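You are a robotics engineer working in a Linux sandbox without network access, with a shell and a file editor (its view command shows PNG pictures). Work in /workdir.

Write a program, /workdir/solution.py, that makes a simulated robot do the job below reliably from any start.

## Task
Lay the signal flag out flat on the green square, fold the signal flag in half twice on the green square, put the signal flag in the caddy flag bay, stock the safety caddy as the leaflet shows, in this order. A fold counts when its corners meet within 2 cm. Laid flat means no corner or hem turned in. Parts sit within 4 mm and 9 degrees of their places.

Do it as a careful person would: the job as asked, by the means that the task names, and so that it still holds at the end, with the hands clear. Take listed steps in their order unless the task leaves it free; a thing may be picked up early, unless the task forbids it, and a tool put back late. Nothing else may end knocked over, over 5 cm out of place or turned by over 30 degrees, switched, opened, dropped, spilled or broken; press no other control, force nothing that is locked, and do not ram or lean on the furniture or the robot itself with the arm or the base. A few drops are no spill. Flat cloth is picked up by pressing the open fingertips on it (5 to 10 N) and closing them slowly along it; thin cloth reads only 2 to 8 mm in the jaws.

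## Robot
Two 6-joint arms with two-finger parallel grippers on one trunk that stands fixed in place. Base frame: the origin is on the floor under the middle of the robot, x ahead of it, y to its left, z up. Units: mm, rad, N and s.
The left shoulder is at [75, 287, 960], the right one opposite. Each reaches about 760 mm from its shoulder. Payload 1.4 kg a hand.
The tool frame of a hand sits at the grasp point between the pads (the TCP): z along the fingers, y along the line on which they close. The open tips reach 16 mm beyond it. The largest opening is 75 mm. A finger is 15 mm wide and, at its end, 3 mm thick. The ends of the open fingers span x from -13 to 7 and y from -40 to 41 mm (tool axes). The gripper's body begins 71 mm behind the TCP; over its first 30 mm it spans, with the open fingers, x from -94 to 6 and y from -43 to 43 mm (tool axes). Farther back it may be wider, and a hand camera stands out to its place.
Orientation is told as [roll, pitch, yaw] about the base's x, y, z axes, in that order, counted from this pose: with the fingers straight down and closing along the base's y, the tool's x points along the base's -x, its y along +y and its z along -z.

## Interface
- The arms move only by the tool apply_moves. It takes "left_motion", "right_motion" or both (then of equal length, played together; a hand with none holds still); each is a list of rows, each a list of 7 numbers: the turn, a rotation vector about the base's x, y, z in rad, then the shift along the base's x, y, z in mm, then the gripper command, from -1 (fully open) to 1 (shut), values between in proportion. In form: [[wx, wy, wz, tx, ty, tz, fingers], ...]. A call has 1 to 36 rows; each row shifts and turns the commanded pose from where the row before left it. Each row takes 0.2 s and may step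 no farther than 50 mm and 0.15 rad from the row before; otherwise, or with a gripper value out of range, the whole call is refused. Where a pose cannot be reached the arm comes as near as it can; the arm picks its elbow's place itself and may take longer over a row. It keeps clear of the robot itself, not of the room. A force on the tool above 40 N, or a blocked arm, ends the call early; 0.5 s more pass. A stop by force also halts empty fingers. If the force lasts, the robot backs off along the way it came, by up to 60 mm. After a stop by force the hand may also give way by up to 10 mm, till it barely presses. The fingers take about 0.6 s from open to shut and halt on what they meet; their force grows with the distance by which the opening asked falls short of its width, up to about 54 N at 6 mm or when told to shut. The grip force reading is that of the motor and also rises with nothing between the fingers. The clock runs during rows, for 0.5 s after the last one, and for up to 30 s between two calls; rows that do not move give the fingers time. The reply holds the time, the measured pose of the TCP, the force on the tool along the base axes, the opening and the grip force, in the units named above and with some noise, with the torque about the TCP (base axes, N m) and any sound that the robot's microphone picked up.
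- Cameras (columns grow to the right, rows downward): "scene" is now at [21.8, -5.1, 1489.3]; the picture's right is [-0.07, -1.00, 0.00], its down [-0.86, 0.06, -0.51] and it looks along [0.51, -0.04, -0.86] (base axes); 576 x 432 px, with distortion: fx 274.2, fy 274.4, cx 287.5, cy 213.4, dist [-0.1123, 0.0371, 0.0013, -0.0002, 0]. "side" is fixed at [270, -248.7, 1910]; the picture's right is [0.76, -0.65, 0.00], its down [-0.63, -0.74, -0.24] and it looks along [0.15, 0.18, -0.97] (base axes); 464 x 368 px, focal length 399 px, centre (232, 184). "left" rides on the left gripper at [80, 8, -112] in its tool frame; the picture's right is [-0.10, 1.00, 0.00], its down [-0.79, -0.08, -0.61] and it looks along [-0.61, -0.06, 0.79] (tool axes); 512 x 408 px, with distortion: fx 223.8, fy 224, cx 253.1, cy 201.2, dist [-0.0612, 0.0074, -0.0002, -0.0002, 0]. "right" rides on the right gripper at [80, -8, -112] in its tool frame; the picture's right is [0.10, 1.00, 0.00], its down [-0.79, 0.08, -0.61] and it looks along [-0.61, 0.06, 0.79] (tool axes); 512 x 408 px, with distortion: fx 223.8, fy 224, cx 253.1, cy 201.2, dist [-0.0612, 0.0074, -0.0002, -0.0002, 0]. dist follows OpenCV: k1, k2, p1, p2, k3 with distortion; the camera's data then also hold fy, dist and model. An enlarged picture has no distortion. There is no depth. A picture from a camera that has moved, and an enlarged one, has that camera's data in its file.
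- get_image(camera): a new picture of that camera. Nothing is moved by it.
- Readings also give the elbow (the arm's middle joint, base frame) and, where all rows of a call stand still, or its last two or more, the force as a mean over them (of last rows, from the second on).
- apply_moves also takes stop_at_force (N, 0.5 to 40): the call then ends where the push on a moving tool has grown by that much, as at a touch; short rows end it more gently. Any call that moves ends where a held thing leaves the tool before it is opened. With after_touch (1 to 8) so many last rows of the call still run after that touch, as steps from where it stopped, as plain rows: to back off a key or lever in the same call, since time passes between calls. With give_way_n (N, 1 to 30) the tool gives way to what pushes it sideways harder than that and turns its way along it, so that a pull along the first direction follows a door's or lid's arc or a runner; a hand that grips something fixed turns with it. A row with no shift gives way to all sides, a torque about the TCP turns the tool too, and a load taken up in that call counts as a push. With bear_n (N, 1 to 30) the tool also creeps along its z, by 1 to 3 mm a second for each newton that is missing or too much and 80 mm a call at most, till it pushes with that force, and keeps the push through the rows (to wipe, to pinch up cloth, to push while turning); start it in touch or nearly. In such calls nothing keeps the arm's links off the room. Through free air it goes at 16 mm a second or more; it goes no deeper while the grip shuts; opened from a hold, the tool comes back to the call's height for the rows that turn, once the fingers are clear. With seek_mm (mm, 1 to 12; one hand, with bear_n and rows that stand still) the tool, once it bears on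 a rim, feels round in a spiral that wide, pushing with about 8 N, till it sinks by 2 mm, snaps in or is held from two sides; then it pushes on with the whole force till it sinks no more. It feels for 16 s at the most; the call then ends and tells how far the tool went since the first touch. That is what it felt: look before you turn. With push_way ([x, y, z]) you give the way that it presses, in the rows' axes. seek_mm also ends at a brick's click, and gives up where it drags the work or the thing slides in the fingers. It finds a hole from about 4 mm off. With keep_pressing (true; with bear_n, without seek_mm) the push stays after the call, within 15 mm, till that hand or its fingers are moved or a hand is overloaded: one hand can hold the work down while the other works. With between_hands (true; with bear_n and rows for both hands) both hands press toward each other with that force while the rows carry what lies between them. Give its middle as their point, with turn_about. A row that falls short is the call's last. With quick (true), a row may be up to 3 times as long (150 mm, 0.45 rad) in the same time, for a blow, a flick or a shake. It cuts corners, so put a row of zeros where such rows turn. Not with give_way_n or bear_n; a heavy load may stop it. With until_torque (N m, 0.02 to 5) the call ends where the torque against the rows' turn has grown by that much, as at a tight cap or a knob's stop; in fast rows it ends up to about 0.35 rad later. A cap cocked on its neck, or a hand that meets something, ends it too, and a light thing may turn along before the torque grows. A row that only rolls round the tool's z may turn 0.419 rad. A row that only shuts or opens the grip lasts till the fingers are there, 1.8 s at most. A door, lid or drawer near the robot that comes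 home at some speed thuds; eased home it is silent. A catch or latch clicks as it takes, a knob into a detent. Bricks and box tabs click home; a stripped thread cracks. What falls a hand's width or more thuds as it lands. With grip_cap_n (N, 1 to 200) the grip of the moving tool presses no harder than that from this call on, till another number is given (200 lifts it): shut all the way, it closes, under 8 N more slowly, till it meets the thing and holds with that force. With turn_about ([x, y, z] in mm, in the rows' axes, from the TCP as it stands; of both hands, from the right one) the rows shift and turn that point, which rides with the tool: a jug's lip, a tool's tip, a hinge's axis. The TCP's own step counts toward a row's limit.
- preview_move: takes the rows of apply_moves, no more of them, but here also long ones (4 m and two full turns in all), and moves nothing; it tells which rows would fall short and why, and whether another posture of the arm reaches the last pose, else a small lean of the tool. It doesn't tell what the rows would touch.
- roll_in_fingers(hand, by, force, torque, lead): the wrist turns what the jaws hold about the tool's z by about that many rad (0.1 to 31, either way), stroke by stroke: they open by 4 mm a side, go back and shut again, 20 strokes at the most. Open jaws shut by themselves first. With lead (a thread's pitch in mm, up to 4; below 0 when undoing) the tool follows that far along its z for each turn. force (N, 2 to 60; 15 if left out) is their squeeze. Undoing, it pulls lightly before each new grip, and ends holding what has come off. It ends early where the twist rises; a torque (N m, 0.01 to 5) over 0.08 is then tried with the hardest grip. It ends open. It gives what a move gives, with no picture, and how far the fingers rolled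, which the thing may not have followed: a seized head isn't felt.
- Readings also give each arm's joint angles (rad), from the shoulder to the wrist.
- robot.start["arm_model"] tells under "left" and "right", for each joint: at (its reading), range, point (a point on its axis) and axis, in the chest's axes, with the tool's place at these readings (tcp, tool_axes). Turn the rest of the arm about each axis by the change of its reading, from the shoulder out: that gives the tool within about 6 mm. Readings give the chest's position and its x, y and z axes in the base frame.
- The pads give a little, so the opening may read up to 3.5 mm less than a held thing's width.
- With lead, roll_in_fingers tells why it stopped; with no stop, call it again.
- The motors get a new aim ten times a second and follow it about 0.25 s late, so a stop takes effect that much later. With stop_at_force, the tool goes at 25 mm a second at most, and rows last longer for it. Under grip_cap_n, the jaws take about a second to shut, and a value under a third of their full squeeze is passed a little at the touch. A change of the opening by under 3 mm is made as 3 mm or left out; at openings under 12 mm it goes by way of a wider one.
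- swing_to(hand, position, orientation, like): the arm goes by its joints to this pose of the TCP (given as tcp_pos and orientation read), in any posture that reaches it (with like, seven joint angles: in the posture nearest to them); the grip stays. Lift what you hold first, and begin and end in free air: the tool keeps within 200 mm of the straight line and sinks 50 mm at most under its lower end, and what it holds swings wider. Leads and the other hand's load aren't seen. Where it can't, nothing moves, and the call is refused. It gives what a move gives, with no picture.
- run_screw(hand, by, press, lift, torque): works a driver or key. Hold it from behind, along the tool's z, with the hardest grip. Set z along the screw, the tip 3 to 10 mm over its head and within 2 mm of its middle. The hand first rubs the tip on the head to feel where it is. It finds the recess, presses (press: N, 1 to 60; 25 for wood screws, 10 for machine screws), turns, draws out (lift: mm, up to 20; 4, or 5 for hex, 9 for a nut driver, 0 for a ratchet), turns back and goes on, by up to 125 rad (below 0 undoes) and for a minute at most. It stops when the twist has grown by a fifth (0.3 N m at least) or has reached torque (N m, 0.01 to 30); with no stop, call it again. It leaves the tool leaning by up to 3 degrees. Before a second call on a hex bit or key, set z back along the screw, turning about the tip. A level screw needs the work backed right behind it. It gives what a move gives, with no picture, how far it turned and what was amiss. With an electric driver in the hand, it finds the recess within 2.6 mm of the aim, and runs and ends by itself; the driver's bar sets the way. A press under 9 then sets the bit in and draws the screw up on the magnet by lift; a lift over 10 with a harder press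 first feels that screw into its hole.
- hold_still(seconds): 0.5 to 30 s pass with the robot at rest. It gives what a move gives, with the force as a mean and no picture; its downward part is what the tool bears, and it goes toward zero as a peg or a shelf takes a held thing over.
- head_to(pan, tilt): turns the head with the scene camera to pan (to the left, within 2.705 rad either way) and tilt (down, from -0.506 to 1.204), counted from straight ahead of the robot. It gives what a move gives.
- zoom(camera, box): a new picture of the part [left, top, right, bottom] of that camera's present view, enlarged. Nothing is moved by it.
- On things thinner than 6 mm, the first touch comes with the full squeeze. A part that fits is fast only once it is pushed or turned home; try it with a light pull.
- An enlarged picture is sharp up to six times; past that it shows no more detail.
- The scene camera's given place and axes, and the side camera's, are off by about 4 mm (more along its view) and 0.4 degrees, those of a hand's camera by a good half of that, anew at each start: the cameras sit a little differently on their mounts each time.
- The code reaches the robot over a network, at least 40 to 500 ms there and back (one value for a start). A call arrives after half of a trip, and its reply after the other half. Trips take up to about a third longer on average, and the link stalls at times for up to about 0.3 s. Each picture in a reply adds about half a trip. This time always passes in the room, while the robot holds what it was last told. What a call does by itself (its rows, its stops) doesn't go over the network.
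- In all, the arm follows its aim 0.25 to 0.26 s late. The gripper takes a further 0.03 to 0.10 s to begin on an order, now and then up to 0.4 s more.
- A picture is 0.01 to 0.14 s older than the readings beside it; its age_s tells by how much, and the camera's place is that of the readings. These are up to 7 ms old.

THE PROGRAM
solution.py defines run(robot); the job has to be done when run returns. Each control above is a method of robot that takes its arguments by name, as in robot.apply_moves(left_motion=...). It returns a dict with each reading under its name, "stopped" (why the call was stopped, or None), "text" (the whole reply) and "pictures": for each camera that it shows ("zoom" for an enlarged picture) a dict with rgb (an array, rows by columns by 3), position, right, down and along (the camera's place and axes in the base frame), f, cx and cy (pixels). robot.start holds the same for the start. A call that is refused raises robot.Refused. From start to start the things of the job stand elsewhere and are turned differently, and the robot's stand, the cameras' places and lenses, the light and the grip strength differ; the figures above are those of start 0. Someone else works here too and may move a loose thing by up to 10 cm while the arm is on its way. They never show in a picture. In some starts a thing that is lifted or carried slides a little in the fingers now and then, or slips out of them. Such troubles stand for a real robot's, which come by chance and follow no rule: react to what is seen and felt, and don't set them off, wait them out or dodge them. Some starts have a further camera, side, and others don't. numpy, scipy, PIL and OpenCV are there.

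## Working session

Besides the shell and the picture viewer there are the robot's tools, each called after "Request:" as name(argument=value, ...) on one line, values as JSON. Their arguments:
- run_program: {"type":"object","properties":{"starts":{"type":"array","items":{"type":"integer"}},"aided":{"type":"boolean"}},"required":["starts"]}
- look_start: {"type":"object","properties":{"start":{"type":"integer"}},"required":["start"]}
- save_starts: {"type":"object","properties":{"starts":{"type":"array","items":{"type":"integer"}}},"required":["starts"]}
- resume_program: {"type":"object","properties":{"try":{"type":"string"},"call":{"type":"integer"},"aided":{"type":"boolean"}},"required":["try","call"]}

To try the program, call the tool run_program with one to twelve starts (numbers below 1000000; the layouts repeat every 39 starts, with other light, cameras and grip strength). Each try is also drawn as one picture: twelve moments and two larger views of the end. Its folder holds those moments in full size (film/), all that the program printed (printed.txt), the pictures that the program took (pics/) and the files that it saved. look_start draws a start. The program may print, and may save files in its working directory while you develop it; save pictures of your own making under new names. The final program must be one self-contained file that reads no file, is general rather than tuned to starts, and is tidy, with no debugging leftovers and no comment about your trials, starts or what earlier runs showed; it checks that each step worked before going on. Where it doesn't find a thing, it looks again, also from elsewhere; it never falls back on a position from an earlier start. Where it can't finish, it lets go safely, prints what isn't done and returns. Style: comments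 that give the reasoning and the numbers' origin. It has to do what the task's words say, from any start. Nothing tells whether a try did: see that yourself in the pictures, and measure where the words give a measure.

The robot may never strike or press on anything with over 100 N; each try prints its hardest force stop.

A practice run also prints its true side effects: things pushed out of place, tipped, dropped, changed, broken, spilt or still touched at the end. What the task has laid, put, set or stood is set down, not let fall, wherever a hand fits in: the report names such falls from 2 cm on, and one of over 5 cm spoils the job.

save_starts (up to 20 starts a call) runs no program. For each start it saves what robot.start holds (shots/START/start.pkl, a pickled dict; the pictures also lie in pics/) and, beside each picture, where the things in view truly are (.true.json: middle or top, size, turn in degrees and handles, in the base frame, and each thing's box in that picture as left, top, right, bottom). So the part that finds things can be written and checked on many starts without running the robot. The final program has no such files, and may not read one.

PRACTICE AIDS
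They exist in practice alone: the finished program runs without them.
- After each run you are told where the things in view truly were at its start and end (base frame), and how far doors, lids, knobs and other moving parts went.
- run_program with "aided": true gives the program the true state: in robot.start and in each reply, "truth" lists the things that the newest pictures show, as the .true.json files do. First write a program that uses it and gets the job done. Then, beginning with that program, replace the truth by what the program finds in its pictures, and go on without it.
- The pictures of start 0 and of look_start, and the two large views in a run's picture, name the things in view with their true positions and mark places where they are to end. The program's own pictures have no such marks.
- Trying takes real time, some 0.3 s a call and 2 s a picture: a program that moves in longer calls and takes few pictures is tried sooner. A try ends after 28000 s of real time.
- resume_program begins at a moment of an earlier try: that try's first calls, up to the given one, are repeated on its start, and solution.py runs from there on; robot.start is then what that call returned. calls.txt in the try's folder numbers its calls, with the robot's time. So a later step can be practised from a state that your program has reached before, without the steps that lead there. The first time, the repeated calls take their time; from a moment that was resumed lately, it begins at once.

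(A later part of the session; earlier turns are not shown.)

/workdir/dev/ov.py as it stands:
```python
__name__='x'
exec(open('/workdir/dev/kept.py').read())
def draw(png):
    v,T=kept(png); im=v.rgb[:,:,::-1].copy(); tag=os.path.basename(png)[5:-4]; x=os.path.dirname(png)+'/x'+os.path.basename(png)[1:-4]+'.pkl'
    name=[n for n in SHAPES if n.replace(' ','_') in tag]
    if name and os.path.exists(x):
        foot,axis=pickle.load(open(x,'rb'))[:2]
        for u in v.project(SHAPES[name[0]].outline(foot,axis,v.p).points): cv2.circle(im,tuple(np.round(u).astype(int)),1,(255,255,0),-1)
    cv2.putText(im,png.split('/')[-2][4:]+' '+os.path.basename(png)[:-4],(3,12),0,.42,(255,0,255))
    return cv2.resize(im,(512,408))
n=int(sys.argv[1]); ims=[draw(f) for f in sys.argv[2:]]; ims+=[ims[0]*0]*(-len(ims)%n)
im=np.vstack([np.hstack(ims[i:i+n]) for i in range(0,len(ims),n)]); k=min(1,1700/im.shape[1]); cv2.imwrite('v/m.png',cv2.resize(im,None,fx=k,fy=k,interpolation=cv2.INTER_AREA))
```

```bash
cd /workdir; f(){ grep -vE ' (held|refine|sight|slide|at grip|confirmed) ' runs/131_start$1/log.txt | sed -n "/$2/,/$3/p" | cut -c6-170 | head -$4; echo; }; f 3 DROPPED FAILED 22; f 5 'DROPPED medium' FAILED 22; f 9 'DROPPED large' FAILED 14; f 8 'MARK spare' FAILED 30
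```

```text
#75 DROPPED signal horn 0.2
#75 AGAIN signal horn
#80 caddy 350 [-3.5  -0.23  0.01]
#85 survey signal horn 0.48
#85 survey shear pin tube 0.93 [ 284.45 -479.76  740.  ] err [-3.7 -0.3  0. ] tilt 0 yaw -75/0
#85 survey spare plug tube 0.94 [ 548.16 -357.18  740.  ] err [-3.8 -1.3  0. ] tilt 0 yaw 95/0
#85 survey large bung 0.79 [ 540.59 -503.18  740.  ] err [-4.6 -0.3  0.5] tilt 0 yaw 78/0
#85 survey medium bung 0.78 [ 476.59 -501.32  740.  ] err [-3.6 -1.3  0. ] tilt 0 yaw 87/0
#85 survey small bung 0.83 [ 400.45 -457.61  740.  ] err [-4.7 -0.4  0. ] tilt 0 yaw -171/0
#85 survey patch tub 0.64
#85 survey signal horn 0.65
#85 survey patch tub 0.81 [ 393.24 -387.05  758.7 ] err [-2.2 -1.8 -0.3] tilt 90 yaw 116/-155
#90 survey signal horn 0.65
#90 survey signal horn 0.69 [ 748.2  -361.74  763.2 ] err [416.8 -34.9 -15.8] tilt 74 yaw 42/-7
#90 FAILED the hand finds no room to take the signal horn
#164 DROPPED large bung 0.6
#164 AGAIN large bung
#169 caddy 279 [-4.86  0.03 -0.  ]
#174 survey large bung 0.61
#174 survey medium bung 0.79 [ 476.87 -499.39  740.  ] err [-3.3  0.7  0. ] tilt 0 yaw 87/0
#174 survey small bung 0.84 [ 402.73 -459.68  740.  ] err [-2.4 -2.5  0. ] tilt 0 yaw -171/0
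#174 survey patch tub 0.62

#322 DROPPED medium bung 0.3
#322 AGAIN medium bung
#327 caddy 225 [-1.11 -1.91 -0.03]
#332 survey medium bung 0.59
#332 survey small bung 0.84 [ 339.17 -377.76  740.  ] err [-5.7  3.   0. ] tilt 0 yaw 57/0
#332 survey patch tub 0.91 [ 692.57 -541.54  740.  ] err [-3.6  0.7  0. ] tilt 0 yaw 63/0
#332 survey medium bung 0.82 [ 594.66 -432.07  756.73] err [-4.5  0.2  0. ] tilt 96 yaw 94/-7
#332 FAILED the hand finds no room to take the medium bung

#177 DROPPED large bung 0.2
#177 AGAIN large bung
#182 caddy 276 [-1.46 -0.48 -0.01]
#187 survey large bung 0.53
#187 survey medium bung 0.79 [ 589.28 -488.52  740.  ] err [-3.6 -1.4  0. ] tilt 0 yaw -137/0
#187 survey small bung 0.89 [ 331.48 -312.18  740.  ] err [-4.6 -1.4  0. ] tilt 0 yaw 122/0
#187 survey patch tub 0.89 [ 497.48 -320.38  740.  ] err [-2.6 -2.4  0. ] tilt 0 yaw 171/0
#187 survey large bung 0.76 [ 439.91 -284.56  761.85] err [-4.2 -4.9  0.1] tilt 96 yaw -78/5
#187 FAILED the hand finds no room to take the large bung

#160 MARK spare plug tube
#160 plan large bung 12.83 34 48 18 7.0 6.8 None
#163 confirm large bung 0.8
#163 plan large bung 12.85 34 48 18 7.0 6.8 None
#170 gripped 34.3 [-1.37  0.25  0.38] [ 1.59 -0.43 -0.05]
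#170 carry at 65
#174 hole 56 62 [ 2.22 -4.01  0.   -0.51] foot [-0.1   5.35 33.81] [-2.41  0.24] true [3.8 9. ] z 33 tilt 1
#178 STOPPED stopped in row 5 (right hand): the force on the tool changed by as much as was asked; the commanded pose now lies on the row's line, as far along as the
#181 feed [-0.4  0.2  6.   2.7] [2.6 0.3 6.1 0.6] [3.7 0.3 5.9 3.5] [ 4.1 -1.   5.4  7.9]
#181 depth -5.45 attempt 0
#185 hole 69 70 [-0.36  2.    0.    1.02] foot [-3.7  -2.32 37.03] [-0.3  -0.61] true [2.8 1. ] z 29 tilt 3
#189 STOPPED stopped in row 3 (right hand): the force on the tool changed by as much as was asked; the commanded pose now lies on the row's line, as far along as the
#197 feed [-0.2 -1.1 13.1 -2.1] [-0.6  0.4 13.  -3.5] [-0.6 -0.2 12.8 -1.1] [-0.4  0.  12.3  3. ] [ 0.2 -0.8 12.1  4.6] [ 0.5 -0.8 11.6  8. ] [ 0.8 -1.1 11.5  9.5] [
#197 depth -11.35 attempt 1
#201 hole 68 68 [ 1.71 -1.78 -0.01  1.45] foot [ 0.14  9.82 30.07] [-0.95 -1.22] true [ 6.8 13. ] z 22 tilt 3
#205 STOPPED stopped in row 3 (right hand): the force on the tool changed by as much as was asked; the commanded pose now lies on the row's line, as far along as the
#210 feed [ -2.    4.1  14.5 -10.4] [-2.1  3.6 14.2 -7.2] [-1.6  3.1 13.9 -4.9] [-0.8  3.2 13.5 -2.8] [ 0.   3.  13.2  0.5] [ 4.5  1.6 13.4  1. ]
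#210 depth -13.44 attempt 2
#214 hole 63 69 [ 0.02 -0.29 -0.    1.2 ] foot [ 4.76 -2.59 35.98] [-0.59  0.29] true [13.8  2. ] z 27 tilt 4
#218 STOPPED stopped in row 3 (right hand): the force on the tool changed by as much as was asked; the commanded pose now lies on the row's line, as far along as the
#228 feed [-4.  -3.8 14.5 -8.7] [-5.3 -2.2 12.9 -3.3] [-5.1 -1.8 12.7 -5.5] [-4.8 -1.8 12.4 -1.5] [-4.7 -2.  12.3  1.4] [-3.1 -2.1 12.4  3.4] [-0.1 -3.3 12.   5.3] [
#228 depth -11.89 attempt 3
#232 hole 68 70 [-0.45  2.09 -0.01  1.5 ] foot [ 5.55  4.44 29.02] [-1.86 -0.38] true [12.4  8.1] z 20 tilt 4
#236 STOPPED stopped in row 3 (right hand): the force on the tool changed by as much as was asked; the commanded pose now lies on the row's line, as far along as the
#243 feed [ -2.6   0.7  17.3 -12.6] [ -3.2   0.2  17.3 -10.8] [-2.8 -0.3 17.  -8.9] [-2.7 -0.1 16.7 -5.5] [-2.4  0.3 16.3 -2.2] [-2.   0.2 16.2 -0.7] [ 0.5 -0.3 16.1
#243 depth -16.02 attempt 4
#247 hole 67 71 [ 1.02 -1.93 -0.02  1.34] foot [-0.05  0.98 32.85] [-0.45  1.36] true [9.4 6.1] z 20 tilt 7
#251 STOPPED stopped in row 4 (right hand): the force on the tool changed by as much as was asked; the commanded pose now lies on the row's line, as far along as the
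#257 feed [  0.1   3.2  18.3 -11. ] [ -0.4   3.4  18.1 -12.2] [-0.5  3.5 18.  -9. ] [-0.5  3.4 17.6 -6. ] [-0.1  3.6 17.4 -4.8] [ 2.1  2.7 17.  -1.7] [ 4.7  2.5 17. 
#257 depth -16.99 attempt 5
```

```bash
cd /workdir; for s in 8 10 11 2; do echo == $s; grep -E ' (held|slide|hole|depth|gripped|plan|feed) ' runs/131_start$s/log.txt | cut -c6-190 | awk '/ plan /{p=$0} / gripped /{g=$0; buf=p"\n"g; next} / (held|slide|hole|feed) /{buf=buf"\n"$0} / depth /{ if($3<20 && n++<3) print buf"\n"$0; buf=""}'; done
```

```text
== 8
#163 plan large bung 12.85 34 48 18 7.0 6.8 None
#170 gripped 34.3 [-1.37  0.25  0.38] [ 1.59 -0.43 -0.05]
#174 held 389732344322222223333332323344543333333333
#174 slide -4.0 -1
#174 hole 56 62 [ 2.22 -4.01  0.   -0.51] foot [-0.1   5.35 33.81] [-2.41  0.24] true [3.8 9. ] z 33 tilt 1
#181 feed [-0.4  0.2  6.   2.7] [2.6 0.3 6.1 0.6] [3.7 0.3 5.9 3.5] [ 4.1 -1.   5.4  7.9]
#181 depth -5.45 attempt 0

#185 held 798333332233333333444333333333333688744455
#185 slide -5.0 0
#185 hole 69 70 [-0.36  2.    0.    1.02] foot [-3.7  -2.32 37.03] [-0.3  -0.61] true [2.8 1. ] z 29 tilt 3
#197 feed [-0.2 -1.1 13.1 -2.1] [-0.6  0.4 13.  -3.5] [-0.6 -0.2 12.8 -1.1] [-0.4  0.  12.3  3. ] [ 0.2 -0.8 12.1  4.6] [ 0.5 -0.8 11.6  8. ] [ 0.8 -1.1 11.5  9.5] [ 3.9 -2.1 11.  12.3]
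#197 depth -11.35 attempt 1

#201 held 443359953333223332222233234544333333334444
#201 slide -1.0 0
#201 hole 68 68 [ 1.71 -1.78 -0.01  1.45] foot [ 0.14  9.82 30.07] [-0.95 -1.22] true [ 6.8 13. ] z 22 tilt 3
#210 feed [ -2.    4.1  14.5 -10.4] [-2.1  3.6 14.2 -7.2] [-1.6  3.1 13.9 -4.9] [-0.8  3.2 13.5 -2.8] [ 0.   3.  13.2  0.5] [ 4.5  1.6 13.4  1. ]
#210 depth -13.44 attempt 2
== 10
#201 plan small bung 13.24 20 49 18 7.0 7.0 None
#208 gripped 15.8 [-1.38  0.13  0.68] [ 2.38  0.78 -0.04]
#212 held 888532221112333321111111111111112222344554
#212 slide -5.0 3
#212 hole 65 65 [-0.85  0.16 -0.    0.81] foot [ 1.41  5.18 36.05] [-1.55 -1.88] true [2.8 4.1] z 33 tilt 3
#226 feed [-2.8 -0.8 -1.   0.4] [-2.2  0.4 -0.8  2.3] [-2.3 -0.3 -1.3  5.3] [-2.3  0.1 -1.5  8.9] [-2.2 -0.5 -1.5 11.4] [-1.9  0.1 -1.3 11.8] [-1.6  0.1 -0.8 12.6] [-1.7  0.6 -0.6 11.4]
#226 depth -0.45 attempt 0

#230 held 222369973222211111222333211111110000000000
#230 slide 0.0 0
#230 hole 64 75 [0.2  1.67 0.01 1.94] foot [14.91  0.89 23.22] [-2.44  0.36] true [15.8  1.1] z 21 tilt 1
#244 feed [-4.2  0.2  0.3  2.3] [-3.7  1.2 -0.2  0.4] [-3.3  0.4 -0.   3.6] [-3.  -0.1  0.   5.9] [-3.  -0.2 -0.3  8.3] [-3.1 -0.1 -0.8 11.1] [-3.   0.5 -0.5 12.4] [-2.8  0.2 -0.3 14.2]
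#244 depth -0.42 attempt 1

#248 held 333479973222111111111121233211100100000000
#248 slide -1.0 0
#248 hole 65 74 [-0.9   0.24  0.    2.06] foot [16.84  3.81 24.03] [-3.41 -2.14] true [17.8  3.1] z 22 tilt 2
#262 feed [-4.8  1.6  4.1  2.7] [-3.9  1.6  3.5  0.5] [-3.8  1.9  3.3  2.2] [-3.7  1.8  2.9  6.5] [-3.5  1.4  2.5  7.3] [-3.5  1.4  2.2 10.2] [-3.1  1.8  2.8 11.4] [-3.1  2.   3.4 11.9]
#262 depth -3.83 attempt 2
== 11
#404 plan medium bung 13.02 20 50 18 7.0 6.7 None
#411 gripped 24.5 [-1.25  0.53  0.95] [ 0.38 -0.85 -0.72]
#415 held 995332222222111122322211122222346643222222
#415 slide -6.0 -1
#415 hole 74 78 [ 4.04 -1.73 -0.    0.19] foot [-6.07  3.54 38.24] [-1.22 -0.03] true [-1.2  3. ] z 32 tilt 1
#429 feed [-3.8 -0.3  8.9 -0.4] [-2.5 -0.1  8.6 -1.2] [-2.2 -0.4  8.4  1. ] [-2.2 -0.2  7.8  5. ] [-1.6 -0.4  7.6  6.4] [-1.4 -0.7  7.1 11.2] [-0.9 -0.5  7.2 12.5] [-0.6 -0.4  7.1 11.3]
#429 depth -7.56 attempt 0

#433 held 334798544332211111111111111111223322221222
#433 slide -2.0 0
#433 hole 89 94 [0.16 2.21 0.   1.39] foot [ 6.88 -2.26 33.28] [-1.26  0.49] true [11.8 -3. ] z 27 tilt 0
#447 feed [-3.3  0.2  9.1 -0.4] [-1.8  0.5  8.7  0.7] [-1.5  0.1  8.3  4.1] [-1.3  0.1  7.7  6.1] [-0.8 -0.4  7.2 10.5] [-0.3 -0.1  7.4 12.1] [ 0.1  0.2  7.6 10. ] [ 0.3 -0.   7.6 11.9]
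#447 depth -7.44 attempt 1

#451 held 335898433433222211111111212111122232222111
#451 slide -2.0 0
#451 hole 85 91 [-1.05  0.13  0.    1.24] foot [ 8.77 -2.41 33.32] [-1.35  0.76] true [13.8 -3. ] z 27 tilt 1
#465 feed [-2.7  1.8  9.4 -1.8] [-2.5  1.7  8.4  1. ] [-2.4  1.6  8.   7.6] [-2.1  1.4  8.   6. ] [-1.8  1.4  7.5  9.8] [-1.4  1.6  7.2 11.3] [-1.1  1.6  7.4 12.8] [-0.9  1.6  6.9 13.8]
#465 depth -7.4 attempt 2
== 2
#198 plan small bung 13.27 10 52 18 7.0 6.8 None
#205 gripped 15.5 [-0.24  0.63  3.18] [-0.41  0.62 -1.96]
#209 held 445699985333333223444443344455788986544333
#209 slide 0.0 1
#209 hole 67 73 [-0.82 -0.16  0.    1.67] foot [-0.29  1.93 25.89] [-0.8   0.82] true [-1.2  2.1] z 27 tilt 1
#223 feed [-3.2  0.7 -2.2  2.3] [-0.9  0.7 -2.5 -0.7] [-0.1 -0.  -5.1  0.2] [-0.4 -0.5 -5.9  2.8] [-0.7  1.1 -5.8  4.9] [-0.7  0.4 -6.1  6.8] [-0.9  0.3 -6.3 11.2] [-1.1  0.3 -6.2 10.9]
#223 depth 5.2 attempt 0

#227 held 444689998644444333334444332222222222222222
#227 slide 0.0 0
#227 hole 85 87 [-0.27  1.74  0.    1.38] foot [12.51 -5.19 27.93] [-2.69  0.79] true [10.8 -4.9] z 29 tilt 1
#241 feed [-5.2 -0.5 -0.9  0.3] [-4.8 -0.6 -1.6  1.7] [-4.6 -0.6 -2.4  3.2] [-4.5 -0.2 -2.8  5.7] [-4.5 -0.3 -3.2  8.8] [-3.9 -1.1 -3.4  9.3] [-3.9 -0.4 -4.3 13.1] [-3.5  0.5 -4.  12.3]
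#241 depth 5.66 attempt 1

#245 held 444589998644444444443322222222222222222223
#245 slide 0.0 0
#245 hole 78 82 [-0.73  0.48  0.    1.61] foot [10.28 -0.53 29.53] [-1.72 -0.48] true [ 9.8 -0.9] z 31 tilt 1
#259 feed [-2.9  3.9  0.5 -0.1] [-1.5  3.3  0.2  2.7] [-1.   2.1 -0.3  5.8] [-1.   1.7 -0.5  7.8] [-1.2  1.6 -1.  10.4] [-0.6  1.5 -0.9  9.3] [-0.5  1.7 -1.1 12.7] [-0.5  1.2 -1.  11.8]
#259 depth 1.29 attempt 2
```

```bash
cd /workdir; python3 dev/ov.py 4 runs/131_start8/s17[0-9]_p_large*.png runs/131_start8/s185*.png runs/131_start8/s201*.png runs/131_start8/s247*.png 2>&1 | tail -3; sed -n '/^17[0-9] /p;/^18[0-9] /p' runs/131_start8/trace.txt | cut -c1-190
```

```text
170 305.0 right 6 {} [365.7, -329.9, 787.5] [-0.012, -0.583, -0.028] [-1.3, 0.6, 0.2] [0.0, -0.01, 0.0] 34.3 55.7 None []
171 306.6 right 5 {} [369.9, -331.1, 852.6] [-0.014, -0.597, -0.029] [0.5, 0.9, -1.5] [0.0, -0.03, 0.04] 34.3 55.6 None []
172 311.7 right 22 {} [518.1, 6.7, 858.2] [-0.004, -0.608, 0.546] [-3.0, -1.7, 0.3] [0.0, -0.04, 0.03] 34.3 55.9 None []
173 312.9 right 3 {} [517.1, 5.8, 856.9] [-0.007, -0.6, 0.546] [-3.2, -1.9, -1.0] [0.06, 0.03, 0.04] 34.3 55.5 None []
175 315.3 right 5 {} [523.3, -0.0, 848.0] [0.012, -0.452, 0.527] [-5.2, -2.9, -0.9] [-0.03, -0.07, 0.02] 34.3 55.4 None []
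176 316.9 right 5 {} [519.1, -1.2, 837.5] [0.025, -0.432, 0.52] [-0.7, 0.2, 0.5] [-0.01, -0.04, 0.02] 34.3 55.3 None []
177 318.3 right 4 {} [521.1, 1.4, 829.7] [0.024, -0.44, 0.522] [0.2, -0.2, 0.3] [-0.03, 0.04, 0.02] 34.3 55.9 None []
178 319.9 right 9 {'stop_at_force': 4} [523.2, 2.8, 828.3] [0.022, -0.452, 0.522] [-1.6, 0.0, 3.0] [-0.03, -0.19, -0.05] 34.3 55.8 stopped in row 5 (right hand): the force on the tool change
179 321.0 right 2 {} [525.6, 4.2, 828.4] [0.025, -0.456, 0.522] [-4.5, -3.1, 0.9] [0.0, -0.17, -0.03] 34.3 55.2 None []
180 322.0 right 2 {} [526.6, 4.8, 828.2] [0.025, -0.454, 0.521] [-6.5, -4.5, 3.8] [0.03, -0.34, -0.07] 34.3 55.6 None []
181 323.0 right 2 {} [527.8, 4.0, 827.7] [0.023, -0.449, 0.52] [-8.1, -4.3, 8.2] [0.09, -0.55, -0.16] 34.3 55.6 None []
182 324.2 right 3 {} [527.4, 3.9, 830.9] [0.023, -0.445, 0.52] [-1.7, -1.5, 0.6] [0.04, -0.07, 0.01] 34.3 55.4 None []
183 326.2 right 7 {} [515.9, -0.2, 856.1] [0.03, -0.548, 0.52] [3.9, 3.0, -0.9] [-0.03, 0.0, 0.0] 34.3 55.1 None []
186 329.7 right 5 {} [527.6, 6.6, 847.3] [0.024, -0.454, 0.522] [-5.1, -3.1, -0.3] [0.0, 0.01, -0.01] 34.3 55.3 None []
187 331.7 right 7 {} [521.1, 2.1, 831.6] [0.021, -0.412, 0.524] [-1.5, -0.9, 0.9] [-0.05, -0.02, 0.03] 34.3 54.9 None []
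188 333.3 right 4 {} [523.6, 4.9, 828.7] [0.021, -0.419, 0.524] [-4.6, -2.3, 5.2] [-0.03, -0.28, -0.04] 34.3 55.5 None []
189 334.5 right 12 {'stop_at_force': 4} [525.4, 4.5, 829.6] [0.016, -0.426, 0.524] [-3.7, -1.7, 3.1] [-0.02, -0.32, -0.03] 34.3 54.9 stopped in row 3 (right hand): the force on the tool chan
```

```bash
cd /workdir; grep -h ' feed ' runs/131_start{4,16,9}/log.txt | cut -c11-170 | head -24; cat src/40_flag.py
```

```text
eed [-1.  -0.6 -6.2  1.2] [-1.  -0.3 -8.4  0.1]
eed [-3.6  1.3  7.3 -1.3] [-4.   2.9  5.3 -0.7] [-1.7  1.8  3.1 -0.3] [-1.   1.2  2.8  1.2] [-0.8  1.2  2.5  4. ] [-0.8  1.2  1.8  6.5] [-0.9 -0.1 -0.3  2.1] [-
feed [-1.3  0.2 -8.5 -1.6]
feed [-4.7 -0.1 -0.5  1.9] [-2.8  1.6 -0.1  1.5] [-2.   1.1 -1.   6.1] [-1.5  0.7 -1.5  6.3] [-1.   0.6 -1.9  7.8] [-1.6  0.6 -2.7 13.1] [-0.7  0.2 -2.9  9.5] [
feed [-3.6  0.5 -1.3 -0.8] [-2.4 -0.7 -2.3  0.8] [-0.3  0.2 -3.   3.3] [-0.2  0.2 -3.6  5.4] [ 0.3 -0.2 -4.2  7.8] [ 1.5 -0.3 -9.6 -0.8]
feed [-2.8  0.4  0.5  0.1] [-2.2 -0.2  0.1  0.9] [-1.8 -0.2 -0.7  4.7] [-0.8 -1.  -2.6  4.5] [ 1.1 -0.2 -6.5  0. ]
feed [-2.1  0.6  0.7  0.3] [-1.6  0.4 -0.6  1.9] [-1.4  0.1 -1.2  5.8] [ 0.2 -0.5 -5.1 -0.2] [-0.4 -0.3 -7.5 -0.1]
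feed [-2.2  0.1 -7.8 -0.3]
eed [-8.4  0.4  5.4 -1.2] [-6.2  0.6  5.9 -0.5] [-5.   0.8  2.7 -0.4] [-4.  -0.1  0.3 -0.1] [-4.3  0.2 -0.2  0.5] [-3.1 -0.2 -2.4  0.1] [-4.1  0.6 -7.3  0.3]
eed [-3.5  1.   5.5 -0.9] [-2.9 -0.1  3.  -0.8] [12.6  6.1 21.5  9. ]
eed [-6.9 -2.8  3.5 -1.7] [-4.4 -1.5  4.1 -1.2] [-2.1 -0.9  2.8  1. ] [-2.2 -1.4  0.7  0. ] [-1.3 -0.  -2.3  0. ] [-2.2 -1.1 -6.8  2.3]
feed [-5.9  0.   4.1 -0.6] [-4.3  0.1  5.7 -1.3] [-0.5 -0.2  3.4 -0.8] [ 1.7 -0.3  2.  -1.4] [ 1.5 -0.4  1.   2.5] [ 0.7  1.  -5.4 -0.1] [ 1.3 -0.7 -6.2  0.2] [
feed [-2.8 -1.1 -7.1 -1.5]
feed [-5.5 -0.8 -8.3 -0.3]
feed [-0.3  0.   3.5 -1.8] [ 1.7 -0.6  2.6  1.4] [ 3.8 -0.2  2.4  2.6] [7.9 0.5 2.  3.2]
feed [-3.6  1.  -0.1 -2.3] [-0.7 -0.7  0.8 -1.1] [-1.1 -1.  -2.3 -0.4] [-1.5 -0.3 -4.9 -0.4] [-1.9  0.7 -7.  -1.1]
feed [-3.3  0.1 -9.3  1.6]
feed [-3.2 -0.7 -1.5 -1.9] [-1.1  0.1 -0.4 -0.7] [-0.1  0.  -3.8  0. ] [ 0.1  0.5 -6.1 -0.3] [-0.2 -0.  -9.1  0.6]
eed [-2.7 -1.1 -7.5 -0.5]
eed [-6.4 -4.4  0.6 -0.2] [-5.  -3.4  0.5 -1.1] [-2.8 -3.  -1.6 -0.8] [-0.2 -1.2 -3.1 -1.1] [ 2.1 -2.7 -5.8 -0.1] [ 3.5 -1.4 -7.6 -0.4]
feed [ 0.3 -0.4  5.  -0.5] [ 3.6  0.4  3.5 -0.2] [6.4 0.3 1.8 1. ]
feed [-4.8 -1.1  2.9 -1.6] [-2.   0.2  4.5 -0.9] [ 2.2  0.6  2.4 -1.5] [ 4.5 -0.3 -0.  -1.3]
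feed [-6.8  1.5 -0.5 -0.5] [-3.8  2.  -0.4 -0.7] [-1.   1.5 -2.4 -0.9] [ 0.3  1.8 -4.2 -0.3] [ 1.   1.9 -6.8 -0.3]
feed [-3.6  0.8 -1.6 -1. ] [-2.5  1.5 -2.5 -1.2] [ 0.5 -0.6 -3.  -0.4] [ 1.8  0.4 -6.7 -1. ]
# ---------------------------------------------------------------------------
# Seeing the flag
# ---------------------------------------------------------------------------
# The flag's own x runs along the hoist, from its yellow to its red end; its y points to the
# hoist. Its origin is where its middle would be if it lay flat.
HOIST = FLAG[1] / 2
BACKGROUND = [WOOD, GREEN]


def hoist_outline(pose):
    """The edges of the flag's hoist end, which lies flat whatever the fly does."""
    def edge(a, b, inner, outer):
        return straight_edge(*at_height(placed(pose, [a, b]), 0), inner, outer, count=40)

    x, inner, end = FLAG[0] / 2, HOIST - BAND, HOIST - 200
    return (edge((x, HOIST), (-x, HOIST), [PALE], BACKGROUND)
            + edge((-x, inner), (x - 30, inner), [PALE], [YELLOW])
            + edge((-x, inner), (-x, end), [YELLOW], BACKGROUND)
            + edge((x, end), (x, inner - 20), [RED], BACKGROUND))


def spot_flag(view, low, high):
    """The flag's rough pose, from its white band with the yellow beside it; None if not there."""
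    plan = Plan(view, low, high, 0, 5.0)

    def box(size, y):
        return lambda own: 1.0 * within(own + (0, HOIST - 60), size, 0, (0, y))

    def side(own, margin):
        own = own + (0, HOIST - 60)
        return 1.0 * within(own, (FLAG[0] + 2 * margin, 140), 0, (0, HOIST - 70 + margin))

    def yellow(own):
        x, y = np.moveaxis(own + (0, HOIST - 60), -1, 0)
        return side(own, 0) * (y < HOIST - BAND) * np.sign(y / FLAG[1] - x / FLAG[0])

    # The pattern is centred 60 mm inside the hoist, which keeps it small.
    pose, score = plan.best_match(
        [(plan.mask(PALE), lambda own: 2 * box((FLAG[0], BAND), HOIST - BAND / 2)(own)),
         (plan.mask(YELLOW), yellow),
         (plan.mask(*BACKGROUND), lambda own: 0.5 * side(own, 15) - 1.5 * side(own, 0))],
        np.radians(np.arange(-180, 180, 4)), 185)
    return np.r_[placed(pose, (0, 60 - HOIST)), pose[2]] if score > 22000 else None


def cloth_mask(classes, *more):
    """The largest patch of flag colours. Red and yellow blur to orange where they meet."""
    mask = ndimage.binary_closing(np.isin(classes, (RED, YELLOW, *more)), iterations=3)
    labels, count = ndimage.label(ndimage.binary_opening(ndimage.binary_fill_holes(mask), iterations=2))
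    return (labels == 1 + np.bincount(labels.ravel(), minlength=2)[1:].argmax()) & (count > 0)


class Spread:
    """The unfolded flag in a picture: its pose, and how far the cloth reaches from the hoist.
    Where that is less than the flag's length, the rest lies turned over on it as a flap."""

    def __init__(self, view, rough):
        fit = Fit(lambda pose: [(view, hoist_outline(pose))], rough, [15, 15, 0.07], reaches=(20, 12, 7))
        self.pose, self.seen = fit.x, (np.abs(fit.miss) < 4).sum() > 70
        self.xs, self.ys = np.arange(-190.0, 191, 2), np.arange(HOIST - BAND - 5, -HOIST - 45, -2)
        own = np.stack(np.meshgrid(self.xs, self.ys, indexing="ij"), -1)
        classes = sample(view.classes, view.project(at_height(placed(self.pose, own), 0)), smooth=False)
        self.mask = cloth_mask(np.pad(classes, ((0, 0), (6, 0)), mode="edge"))[:, 6:]
        self.reaches = BAND + 4 + 2.0 * self.mask.sum(1)

        self.shortfall = FLAG[1] - min(self.reach(x) for x in range(-130, 131, 20))   # depth of the flap
        inside = np.abs(self.xs) < 125
        slope, middle = np.polyfit(self.xs[inside], HOIST - self.reaches[inside], 1)
        out = unit([slope, -1.0])

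        def laid_back(points):
            return points - 2 * np.maximum((points - (0, middle)) @ out, 0)[:, None] * out

        self.flap_corner = max(laid_back(box_corners(FLAG)[2:]), key=lambda corner: corner[1])
        # The middle of the cloth's weight, and its mean distance from there.
        grid = laid_back(np.stack(np.meshgrid(*[np.linspace(-0.49, 0.49, 50)] * 2), -1).reshape(-1, 2) * FLAG)
        self.middle = grid.mean(0)
        self.radius = np.linalg.norm(grid - self.middle, axis=1).mean()

    def reach(self, x):
        return float(np.median(self.reaches[np.abs(self.xs - x) < 9]))

    def sides(self, y):
        """Own x of the two long edges at own y."""
        rows = self.mask[:, np.abs(self.ys - y) < 9].mean(1) > 0.5
        return (self.xs[rows][0] - 1, self.xs[rows][-1] + 1) if rows.any() else (0.0, 0.0)

    @property
    def flat(self):
        # A hem that turns in takes 40 mm or more; a slight wave takes up to about 15.
        widths = [np.ptp(self.sides(y)) for y in range(-160, 151, 20)]
        return self.shortfall < 22 and min(widths) > FLAG[0] - 24


class Folded:
    """The folded flag on the square: a rectangle that lies roughly square to the bench.
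    Its pose has x pointing away from the robot; size is its depth and width."""

    def __init__(self, view, low, high, height=3.0):
        plan = Plan(view, low, high, height, 1.5)
        self.classes, self.xy = plan.classes, plan.xy
        self.mask = cloth_mask(plan.classes, PALE)
        self.seen = self.mask.sum() * 1.5 ** 2 > 0.15 * np.prod(FLAG)
        if not self.seen:
            return
        points = plan.xy[self.mask]
        # Taken four times, the directions of a rectangle's sides all agree.
        slope = [ndimage.gaussian_filter(1.0 * self.mask, 4, order=order) for order in ((1, 0), (0, 1))]
        yaw = np.angle(((slope[0] + 1j * slope[1]) ** 4).sum()) / 4
        self.pose = np.r_[points.mean(0), yaw]
        self.points = local(self.pose, points)
        self.size = np.array([np.ptp(self.span(0, 0)), np.ptp(self.span(1, 0))])

    def span(self, axis, at, width=24):
        """From where to where the cloth runs along one of its own axes, at a place on the other."""
        near = self.points[np.abs(self.points[:, 1 - axis] - at) < width / 2, axis]
        return np.percentile(near, [1, 99]) + np.array([-1, 1]) * 0.01 * np.ptp(near)
```

```bash
cd /workdir; cat src/50_cloth.py; cat dev/e107.py; cat dev/e111.py
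```

```text
# ---------------------------------------------------------------------------
# Handling the flag
# ---------------------------------------------------------------------------
NEAREST_TIP = 260.0      # nearer than this, a spun hand's camera meets the robot's own deck
HOLDS_CLOTH = 0.7        # empty jaws read 0.0; two layers about 1.8
STILL = np.zeros(3)


def pressing(force):
    return {"bear_n": force, "push_way": [0, 0, -1]}


def lower(hands, opening, heights):
    """Bring fingertips over their spots, {arm: (xy, axes)}, and down by stages. Each stage
    steers out what the joints' friction left of the one before."""
    for arm, (xy, R) in hands.items():
        arm.travel(tcp_for(at_height(xy, 60), R), R, opening)
    follow({arm: [(tcp_for(at_height(xy, heights[0] + 10), R), R)] for arm, (xy, R) in hands.items()},
           step=25, rest=2)
    for height in heights:
        ease({arm: at_height(xy, height) - arm.tip for arm, (xy, _) in hands.items()}, 3)


def press(hands, opening, force):
    lower(hands, opening, (10, -2))
    ease(dict.fromkeys(hands, STILL), 3, **pressing(force))
    LOG("down", *[x for a, (xy, R) in hands.items() for x in (a.tip - at_height(xy, 0), a.force)])


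def unload(arms):
    """Rise off the bench. Pressing has moved the command, so it is taken up anew in free air."""
    ease(dict.fromkeys(arms, 22 * UP), 5)
    for arm in arms:
        arm.resume_from_reading()


def pinch(hands, opening, force):
    """Gather the cloth between pressing fingertips into a ridge, grip it and lift it a little.
    The ridge stands up in the last 19 mm; shutting these at once keeps it from slipping out."""
    for harder in (0, 2, 4):
        press(hands, opening, force + harder)
        ease(dict.fromkeys(hands, STILL), round((opening - 19) / 4), opening=19, rest=2,
             **pressing(force + harder))
        ease(dict.fromkeys(hands, STILL), 1, opening=0, rest=0)
        unload(hands)
        LOG("pinched", *[a.gap for a in hands])
        hands = {arm: spot for arm, spot in hands.items() if arm.gap < HOLDS_CLOTH}
        if not hands:
            return
    raise Failed("the flag could not be pinched up")


def carry(ways, step=8.0):
    """Take held cloth along {arm: [(fingertip place, axes), ...]} and check that it came along."""
    follow({arm: [arm.leaned(tcp_for(tip, R), R, slack=0.08) for tip, R in way] for arm, way in ways.items()},
           step=step)
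    LOG("carried", *[x for a in ways for x in (a.tip, a.gap)])
    return all(arm.gap >= HOLDS_CLOTH for arm in ways)


def upright_pose(arm, xy, R):
    """The TCP's pose with the fingertips on the bench, leaning no more than a firm arm needs."""
    return arm.leaned(tcp_for(at_height(xy, 0), R), R, slack=0.14)


def glide(ways, force):
    """Slide pressing fingertips along {arm: [(xy, axes), ...]}, a place a row."""
    plans = {}
    for arm, way in ways.items():
        z = (arm.aimed[0] + arm.aimed[1] @ TIP_IN_TOOL)[2]
        poses = [arm.calibration.reading(*arm.leaned(tcp_for(np.r_[xy, z], R), R, slack=0.14)) for xy, R in way]
        plans[arm] = poses, [arm.opening] * len(poses)
    why = play(plans, **pressing(force))
    LOG("glided", *[x for arm, way in ways.items() for x in (arm.tip - at_height(way[-1][0], 0), arm.force)])
    return why


class Tow:
    """The flag dragged from one pose to another, on an arc, by one pressing fingertip.

    The bench's friction acts as at a radius r round the middle of the cloth's weight. On an arc of
    radius R it has no moment about a point r * r / R outside the middle, so the cloth does not
    twist under a fingertip there. A lead along the way keeps it trailing straight."""

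    def __init__(self, flag, start, goal):
        self.flag, self.start, self.angle = flag, start, wrap(goal[2] - start[2])
        self.chord = placed(goal, flag.middle) - placed(start, flag.middle)
        way = heading(self.chord) - self.angle / 2 - start[2]
        offset = flag.radius ** 2 * 2 * math.sin(self.angle / 2) / max(length(self.chord), 1.0)
        # Cloth buckles when over about 100 mm of it are pushed ahead of the fingertip.
        lead = 50.0 if flag.shortfall > 45 else np.clip(min(np.array(FLAG) / 2 / (np.abs(toward(way)) + 1e-9)) - 105, 50, 70)
        self.contact = flag.middle + lead * toward(way) - offset * toward(way + math.pi / 2)
        self.run = 8 * length(self.tip(0.125) - self.tip(0))

    def pose(self, share):
        yaw, turns = self.start[2] + share * self.angle, self.angle / (2 * math.pi)
        run = share * length(self.chord) * np.sinc(share * turns) / np.sinc(turns)
        middle = (placed(self.start, self.flag.middle)
                  + run * toward(heading(self.chord) + (share - 1) * self.angle / 2))
        return np.r_[middle - placed(np.array([0, 0, yaw]), self.flag.middle), yaw]

    def tip(self, share):
        return placed(self.pose(share), self.contact)


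class Hold:
    """Pressing fingertips on points of the flag, {arm: own xy}, that slide it about."""

    FORCE = 4.0
    YAWS = {"left": -0.35, "right": 0.45}     # the hands' cameras then stand away from each other

    def __init__(self, pose, contacts, opening=0):
        self.pose, self.contacts = pose, {arm: np.array(own, float) for arm, own in contacts.items()}
        self.yaws = {arm: self.YAWS[arm.side] - pose[2] for arm in contacts}
        self.trim = 0.0
        press({arm: (xy, upright_pose(arm, xy, R)[1]) for arm, (xy, R) in self.hands(pose).items()}, opening, self.FORCE)
        self.offset = self.excess()

    def line(self):
        """Unit vectors, in the flag's axes, that point away from the other fingertip."""
        middle = np.mean(list(self.contacts.values()), axis=0)
        return {arm: unit(own - middle) for arm, own in self.contacts.items()}

    def excess(self):
        """How much farther apart the fingertips are than their points of the flag."""
        return sum((local(self.pose, arm.tip) - self.contacts[arm]) @ out for arm, out in self.line().items())

    def hands(self, pose):
        return {arm: (placed(pose, self.contacts[arm] + out * self.trim / 2), tool_axes(pose[2] + self.yaws[arm]))
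                for arm, out in self.line().items()}

    def reaches(self, pose):
        """Whether the hands get there without leaning by over 42 degrees."""
        poses = {arm: upright_pose(arm, *spot) for arm, spot in self.hands(pose).items()}
        return all(-R[2, 2] > math.cos(math.radians(42)) and arm.slack(p, R) >= 0.14 for arm, (p, R) in poses.items())

    def slide(self, goal, wider=0.0):
        """Take the flag to a pose while the fingertips draw apart by some mm. The joints' friction
        would let their distance stray by up to 10 mm, so it is steered every 12 rows."""
        start, before, after = self.pose, self.hands(self.pose), self.hands(goal)
        goal = np.r_[goal[:2], start[2] + wrap(goal[2] - start[2])]
        count = max(math.ceil(max(length(after[arm][0] - before[arm][0]) for arm in before) / V['speed']),
                    math.ceil(abs(wider) / 2.5), 3)
        for part in np.array_split(np.arange(1, count + 1), math.ceil(count / 12)):
            correction, rows = -V['gain'] * (self.excess() - self.offset), []
            for k in part:
                for arm, out in self.line().items():
                    self.contacts[arm] += out * wider / 2 / count
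                self.trim += correction / len(part)
                self.pose = start + (goal - start) * k / count
                rows.append(self.hands(self.pose))
            glide({arm: [row[arm] for row in rows] for arm in self.contacts}, self.FORCE)
            LOG("spacing", self.excess() - self.offset, self.trim)

    def spread(self, wider):
        """Draw the fingertips apart, to within a millimetre."""
        self.slide(self.pose, wider)
        for _ in range(4):
            if self.excess() - self.offset < -1:
                self.slide(self.pose)

    def wait(self, rows):
        ease(dict.fromkeys(self.contacts, STILL), rows, **pressing(self.FORCE))

    def release(self):
        unload(list(self.contacts))


class FlagWork:
    """Flattens, folds and stows the flag. The left hand works alone unless said otherwise."""

    def __init__(self, bench):
        self.bench, self.left, self.right = bench, bench.left, bench.right

    def on_square(self, x, y, yaw=0.0):
        return np.r_[placed(self.bench.square, (x, y)), self.bench.square[2] + yaw]

    def views(self):
        """Wide pictures of the flag's side of the bench, each from another turn of the head."""
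        self.bench.park(self.left)
        self.bench.park(self.right)
        for pan, tilt in ((0.25, 1.0), (-0.1, 1.0), (0.6, 0.9)):
            self.bench.face(pan, tilt)
            yield self.bench.overview()

    def look(self):
        for wide in self.views():
            rough = spot_flag(wide, self.on_square(-260, -340)[:2], self.on_square(480, 620)[:2])
            if rough is not None:
                view = self.bench.close_up(at_height(placed(rough, box_corners(FLAG, 30)), 0))
                flag = Spread(view, rough)
                DEV_spread(self.bench, view, flag)
                if flag.seen:
                    return flag
        raise Failed("the flag was not found")

    def look_folded(self):
        corners = placed(self.bench.square, box_corners(SQUARE, 8))
        for _ in self.views():
            view = self.bench.close_up(at_height(corners, 0))
            folded = Folded(view, corners.min(0), corners.max(0))
            DEV_folded(self.bench, view, folded)
            if folded.seen:
                return folded
        raise Failed("the folded flag was not found")

    # ----- towing -----------------------------------------------------------
    def trespass(self, tow):
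        """By how many mm in all a tow breaks its bounds: the fingertip on the cloth, clear of the
        flap's roll and in easy reach; the cloth on the bench, clear of caddy and leaflet."""
        flag, (x, y) = tow.flag, tow.contact
        excess = [abs(x) - 125, y - HOIST + 30, HOIST - y - flag.reach(np.clip(x, -130, 130)) + 45]
        hull = box_corners(FLAG)
        hull[2:, 1] = HOIST - flag.reach(-130), HOIST - flag.reach(130)
        for share in (0.25, 0.5, 0.75):
            x, y = local(self.bench.square, placed(tow.pose(share), hull)).T
            excess += [BENCH_FRONT - 70 - x.min(), x.max() - 340, -222 - y.min(), y.max() - BENCH_LEFT]
        for share in (0, 0.5, 1):
            tip = tow.tip(share)
            excess += [NEAREST_TIP - tip[0], length(tip - ARM_BASE["left"][:2]) - 570]
        return np.maximum(excess, 0).sum()

    def next_tow(self, flag, goals):
        """The shortest tow to one of the goals, or else the first of two by way of another pose."""
        def cost(*tows):
            return sum(100 + tow.run + 20 * self.trespass(tow) for tow in tows)

        direct = min((Tow(flag, flag.pose, goal) for goal in goals), key=cost)
        if self.trespass(direct) == 0:
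            return direct
        goal, ticks = direct.pose(1), np.r_[-180:181:45.0, -20, 20]
        stops = [np.r_[(flag.pose[:2] + goal[:2]) / 2 + (x, y), flag.pose[2] + share * direct.angle]
                 for x in ticks for y in ticks for share in (0, 0.5, 1)]
        plans = [(direct,)] + [(Tow(flag, flag.pose, stop), Tow(flag, stop, goal)) for stop in stops]
        return min(plans, key=lambda tows: cost(*tows))[0]

    def tow(self, tow):
        arm = self.left
        shares = np.linspace(0, 1, math.ceil(max(tow.run / 3.5, abs(tow.angle) / 0.05)) + 1)
        tips = [tow.tip(share) for share in shares]
        yaw = np.mean([arm.azimuth(tip) for tip in tips]) - tow.angle / 2
        axes = [tool_axes(yaw + share * tow.angle) for share in shares]
        LOG("tow", tow.contact, tips[0], tips[-1], tow.pose(1) * [1, 1, 57.3], self.trespass(tow))
        press({arm: (tips[0], upright_pose(arm, tips[0], axes[0])[1])}, 0, 3)
        glide({arm: list(zip(tips, axes))[1:]}, 3)
        unload([arm])

    def bring(self, flag, goals, within_mm, within_degrees):
        """Tow the flag until it lies at one of the goals."""
        for _ in range(6):
            if any(length(goal[:2] - flag.pose[:2]) < within_mm
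                   and abs(wrap(goal[2] - flag.pose[2])) < math.radians(within_degrees) for goal in goals):
                return flag
            self.tow(self.next_tow(flag, goals))
            flag = self.look()
        raise Failed("the flag could not be drawn into place")

    # ----- laying it flat ---------------------------------------------------
    def drop_flap(self, flag):
        """Push the flag over the bench's front edge until the flap falls open, and draw it back."""
        corner, yaw = flag.flap_corner, math.radians(V['skew'] - 90)

        def at_edge(inside):
            """The pose with the flap's corner so far inside the edge."""
            return self.on_square(BENCH_FRONT + inside - placed(np.array([0, 0, yaw]), corner)[0], -35, yaw)

        flag = self.bring(flag, [at_edge(148)], 25, 8)
        DEV_mark(self, "edge")
        hold = Hold(flag.pose, {self.left: (0, corner[1] - V['first'])})
        hold.slide(at_edge(V['inside']))
        hold.release()
        flag = self.look()
        if V['half']:
            y = min(corner[1] + 75, HOIST - V['deep'])
            hold = Hold(flag.pose, {self.left: (-V['half'], y), self.right: (V['half'], y)})
        else:
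            hold = Hold(flag.pose, {self.left: (0, corner[1] + 25)}, V['open'])
        for inside in (66, 54, 42, 30, 15, 0):
            hold.slide(at_edge(inside), -V['slack'] * (inside == 66))
            hold.wait(3)
            DEV_truth(self.bench, "push %d" % inside)
            if ROBOT.truth['signal flag']['own_corners'][2][2] < 660:
                break
        hold.wait(3)
        DEV_truth(self.bench, "hung")
        side = local(self.bench.square, hold.pose)[1]
        hold.slide(self.on_square(-170, side, -math.pi / 2))
        goals = [self.on_square(x, side, -math.pi / 2) for x in range(0, -170, -10)]
        hold.slide(next(filter(hold.reaches, goals), goals[-1]))
        DEV_truth(self.bench, "back")
        hold.release()

    def stretch_hoist(self, flag):
        """Draw out ripples that shorten the hoist."""
        sides = flag.sides(HOIST - BAND - 12)
        slack = FLAG[0] - np.ptp(sides)
        LOG("slack", slack)
        if slack < 4:
            return flag
        hold = Hold(flag.pose, {self.left: (sides[0] + 16, HOIST - 18), self.right: (sides[1] - 16, HOIST - 18)})
        hold.spread(slack + 1)
        hold.release()
        return self.look()

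    def nudge(self, start, end):
        """Slide a pressing fingertip from one spot to another."""
        arm = self.left
        R = tool_axes(arm.azimuth(start)) if V.get('narrow') is None else arm.level_axes([start, end], heading(end - start) + V['narrow'] * math.pi / 2)
        press({arm: (start, upright_pose(arm, start, R)[1])}, 0, 3)
        glide({arm: [(xy, R) for xy in np.linspace(start, end, math.ceil(length(end - start) / 2.5) + 1)[1:]]}, 3)
        unload([arm])

    def smooth_hoist(self, flag):
        """Ripples that shorten the hoist would hide where its middle is. Draw its ends outward."""
        for end, out in ((0, -1), (1, 1)):
            sides = flag.sides(HOIST - BAND - 12)
            slack = FLAG[0] - np.ptp(sides)
            LOG("slack", slack, FLAG[0] - np.ptp(flag.sides(-160)))
            if slack > 5:
                self.nudge(*placed(flag.pose, [(sides[end] + out * run, HOIST - 16) for run in (-20, slack - 15)]))
                flag = self.look()
                DEV_mark(self, "smooth")
        return flag

    def lay_flat(self):
        flag = self.look()
        for _ in range(2):
            if flag.shortfall > 45:
                self.drop_flap(flag)
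                flag = self.look()
                DEV_mark(self, "dropped")
            # Within the square, it goes toward where both hands reach it best.
            goal = self.on_square(np.clip(430 - self.bench.square[0], -8, 10), -5)
            flag = self.bring(flag, [goal], 11, 3)
            DEV_mark(self, "placed")
            if flag.shortfall < 45:
                return self.bring(self.smooth_hoist(flag), [goal], 17, 4)
        raise Failed("the flag would not lie flat")

    # ----- folding ----------------------------------------------------------
    def fold_lengthwise(self, flag):
        """Both hands pinch the long middle line at its ends and lift it, so that the halves hang
        side by side. Drawn toward the robot as they sink, these lie down one on the other."""
        yaw, fly = flag.pose[2], HOIST - flag.reach(0) + 18
        spots = {self.left: placed(flag.pose, (np.mean(flag.sides(HOIST - BAND - 12)) + 1, HOIST - 18)),
                 self.right: placed(flag.pose, (np.mean(flag.sides(fly)) + 5, fly))}
        hands = {arm: (xy, arm.level_axes([xy], yaw)) for arm, xy in spots.items()}
        LOG("spots", *spots.values())
        pinch(hands, V['gather'], 7)
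        DEV_truth(self.bench, "pinched")
        # Forward, height, and how far the fingers lean (share of 32 degrees) to lay the crease over.
        way = np.array([(0, 80, 0), (40, 135, 0.3), (90, 140, 0.7), (30, 112, 1), (-15, 80, 1),
                        (-55, 45, 1), (-90, 10, 1)])
        way[1:, 0] += max(0, 325 - min(xy[0] for xy in spots.values()) + 90) * np.minimum(way[1:, 2] / 0.7, 1)
        axis = np.r_[toward(yaw - math.pi / 2), 0] * math.radians(32)
        stretch = V['stretch'] and np.clip(FLAG[1] - flag.reach(0), 0, 20) + V['stretch']
        apart = unit(spots[self.left] - spots[self.right]) * stretch / 2
        LOG("stretch", stretch)
        ways = {arm: [(at_height(xy + side * apart + forward * toward(yaw), height), turn(lean * axis) @ R)
                      for forward, height, lean in way] for (arm, (xy, R)), side in zip(hands.items(), (1, -1))}
        carry({arm: way[:3] for arm, way in ways.items()})
        DEV_truth(self.bench, "up")
        LOG("pull", self.left.force, self.right.force)
        held = carry({arm: way[3:] for arm, way in ways.items()})
        DEV_truth(self.bench, "laid")
        ease(dict.fromkeys(hands, 5 * UP), 4, opening=22)
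        ease(dict.fromkeys(hands, np.r_[-20 * toward(yaw), 60]), 6)
        return held

    def fold_across(self, strip):
        """The strip is lifted by its middle and laid down doubled in the same way."""
        arm, yaw = self.left, strip.pose[2]
        y = strip.span(1, 0, width=100).mean() + DEV_bias()
        near, far = strip.span(0, y, width=60)
        R = tool_axes(yaw)
        # Only beside the crease does a pinch raise both layers. The ridge runs right across and
        # stays standing, so it can be taken again in its middle, from where the strip hangs square.
        start, middle = placed(strip.pose, [(near + 15, y), ((near + far) / 2 - 3, y)])
        LOG("spots", start, middle)
        pinch({arm: (start, R)}, 72, 6)
        carry({arm: [(at_height(start, 32), R)]})
        ease({arm: STILL}, 6, opening=72)
        DEV_truth(self.bench, "ridge")
        arm.go(tcp_for(at_height(middle, 32), R), R, step=8)
        arm.shift(at_height(middle, 8) - arm.tip, step=6, rest=1)
        if V['press']:
            ease({arm: at_height(middle, -2) - arm.tip}, 3)
            ease({arm: STILL}, 3, **pressing(5))
            ease({arm: STILL}, 10, opening=19, rest=1, **pressing(5))
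        else:
            ease({arm: STILL}, 8, opening=19, rest=0)
        ease({arm: STILL}, 1, opening=0, rest=0)
        if V['press']:
            unload([arm])
        DEV_truth(self.bench, "regrip")
        # A long shallow drag draws the under half out straight. It ends where the right hand
        # can reach the fold, with room for a finger between fold and caddy.
        x, square = max(-95, 300 - self.bench.square[0]), tool_axes(self.bench.square[2])
        held = carry({arm: [(at_height(middle, 180), R)]}, step=10)
        DEV_truth(self.bench, "hang")
        carry({arm: [(at_height(self.on_square(x, y), 190), square) for y in (100, 200)]}, step=20)
        way = [(160, 160), (100, 140), (20, 115), (-60, 80), (-110, 50), (-140, 20)]
        held &= carry({arm: [(at_height(self.on_square(x, y), height), square) for y, height in way]}, step=10)
        ease({arm: STILL}, 4, opening=30)
        ease({arm: np.array([0, -10, 70])}, 6)
        return held

    def square_up(self, packet):
        """Push in what sticks out at the loose corners, first at the far edge, then at the end."""
        depth = V['depth']; V['narrow'] = V['side']
        left = packet.span(1, packet.size[0] / 2 - 25, width=40)[1]
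        far = packet.span(0, left - 28, width=40)[1]
        self.nudge(*placed(packet.pose, [(far + 14, left - 30), (far - depth, left - 30)]))
        DEV_truth(self.bench, "xpush")
        self.nudge(*placed(packet.pose, [(far - depth - 12, left + 14), (far - depth - 12, left - depth)]))

    def stow(self, packet):
        """The right hand takes all four layers at the last fold: one finger pins them while the
        other sweeps the fold up against it. The packet then trails over the wall into the bay."""
        arm, opening, bite = self.right, 56, DEV_bite()
        x = packet.span(0, 0, width=100).mean()
        left = toward(packet.pose[2] + math.pi / 2)
        pin = placed(packet.pose, (x, packet.span(1, x)[0] + bite))
        spot = pin - left * (opening / 2 + 1.5)
        R = arm.level_axes([spot, pin], heading(left))
        lower({arm: (spot, R)}, opening, (25, 12, 0))
        ease({arm: STILL}, 3, **pressing(6))
        ease({arm: np.r_[left * (opening - 19) / 2, 0]}, 10, opening=19, rest=2, **pressing(6))
        ease({arm: np.r_[left * 7, 0]}, 1, opening=0, rest=0)
        unload([arm])
        DEV_truth(self.bench, "nose")
        # Along the bay's middle line, from its left wall: y and height.
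        way = [(150, 58), (112, 62), (40, 55), (-30, 40), (-76, 20)]
        caddy, upright = self.bench.caddy, tool_axes(self.bench.caddy[2])
        held = carry({arm: [(at_height(pin - 10 * left, 45), R)]
                      + [(at_height(placed(caddy, (BAY_MIDDLE[0], y)), height), upright) for y, height in way]})
        ease({arm: STILL}, 4, opening=22)
        ease({arm: 70 * UP}, 7)
        return held


def run(robot):
    n=start_number(robot); b=start_up(robot); LOG('start',n); mark(b,'ready')
    V.update(wide=(0,20)[n//6],stretch=(0,4,11)[n%3],gather=(56,44)[n%2],press=n//2%2,bias=5,bite=32,depth=(16,24)[n//4%2],side=(n+n//2)%2)
    LOG('VARIANT',V)
    cloth_all(b)
def run(robot):
    n=start_number(robot); b=start_up(robot); LOG('start',n); mark(b,'ready')
    V.update(half=(0,0,120,120)[n%4],open=(0,75,0,0)[n%4],slack=(0,0,0,8)[n%4],gain=(0,0,0,.8)[n%4],skew=(-14,-20,-17)[n//4],deep=30,speed=3.5,first=38,inside=110)
    LOG('VARIANT',V); w=FlagWork(b)
    try:
        w.drop_flap(w.look()); f=w.look(); mark(b,'dropped')
    except Failed as e: LOG('FAILED',e)
```

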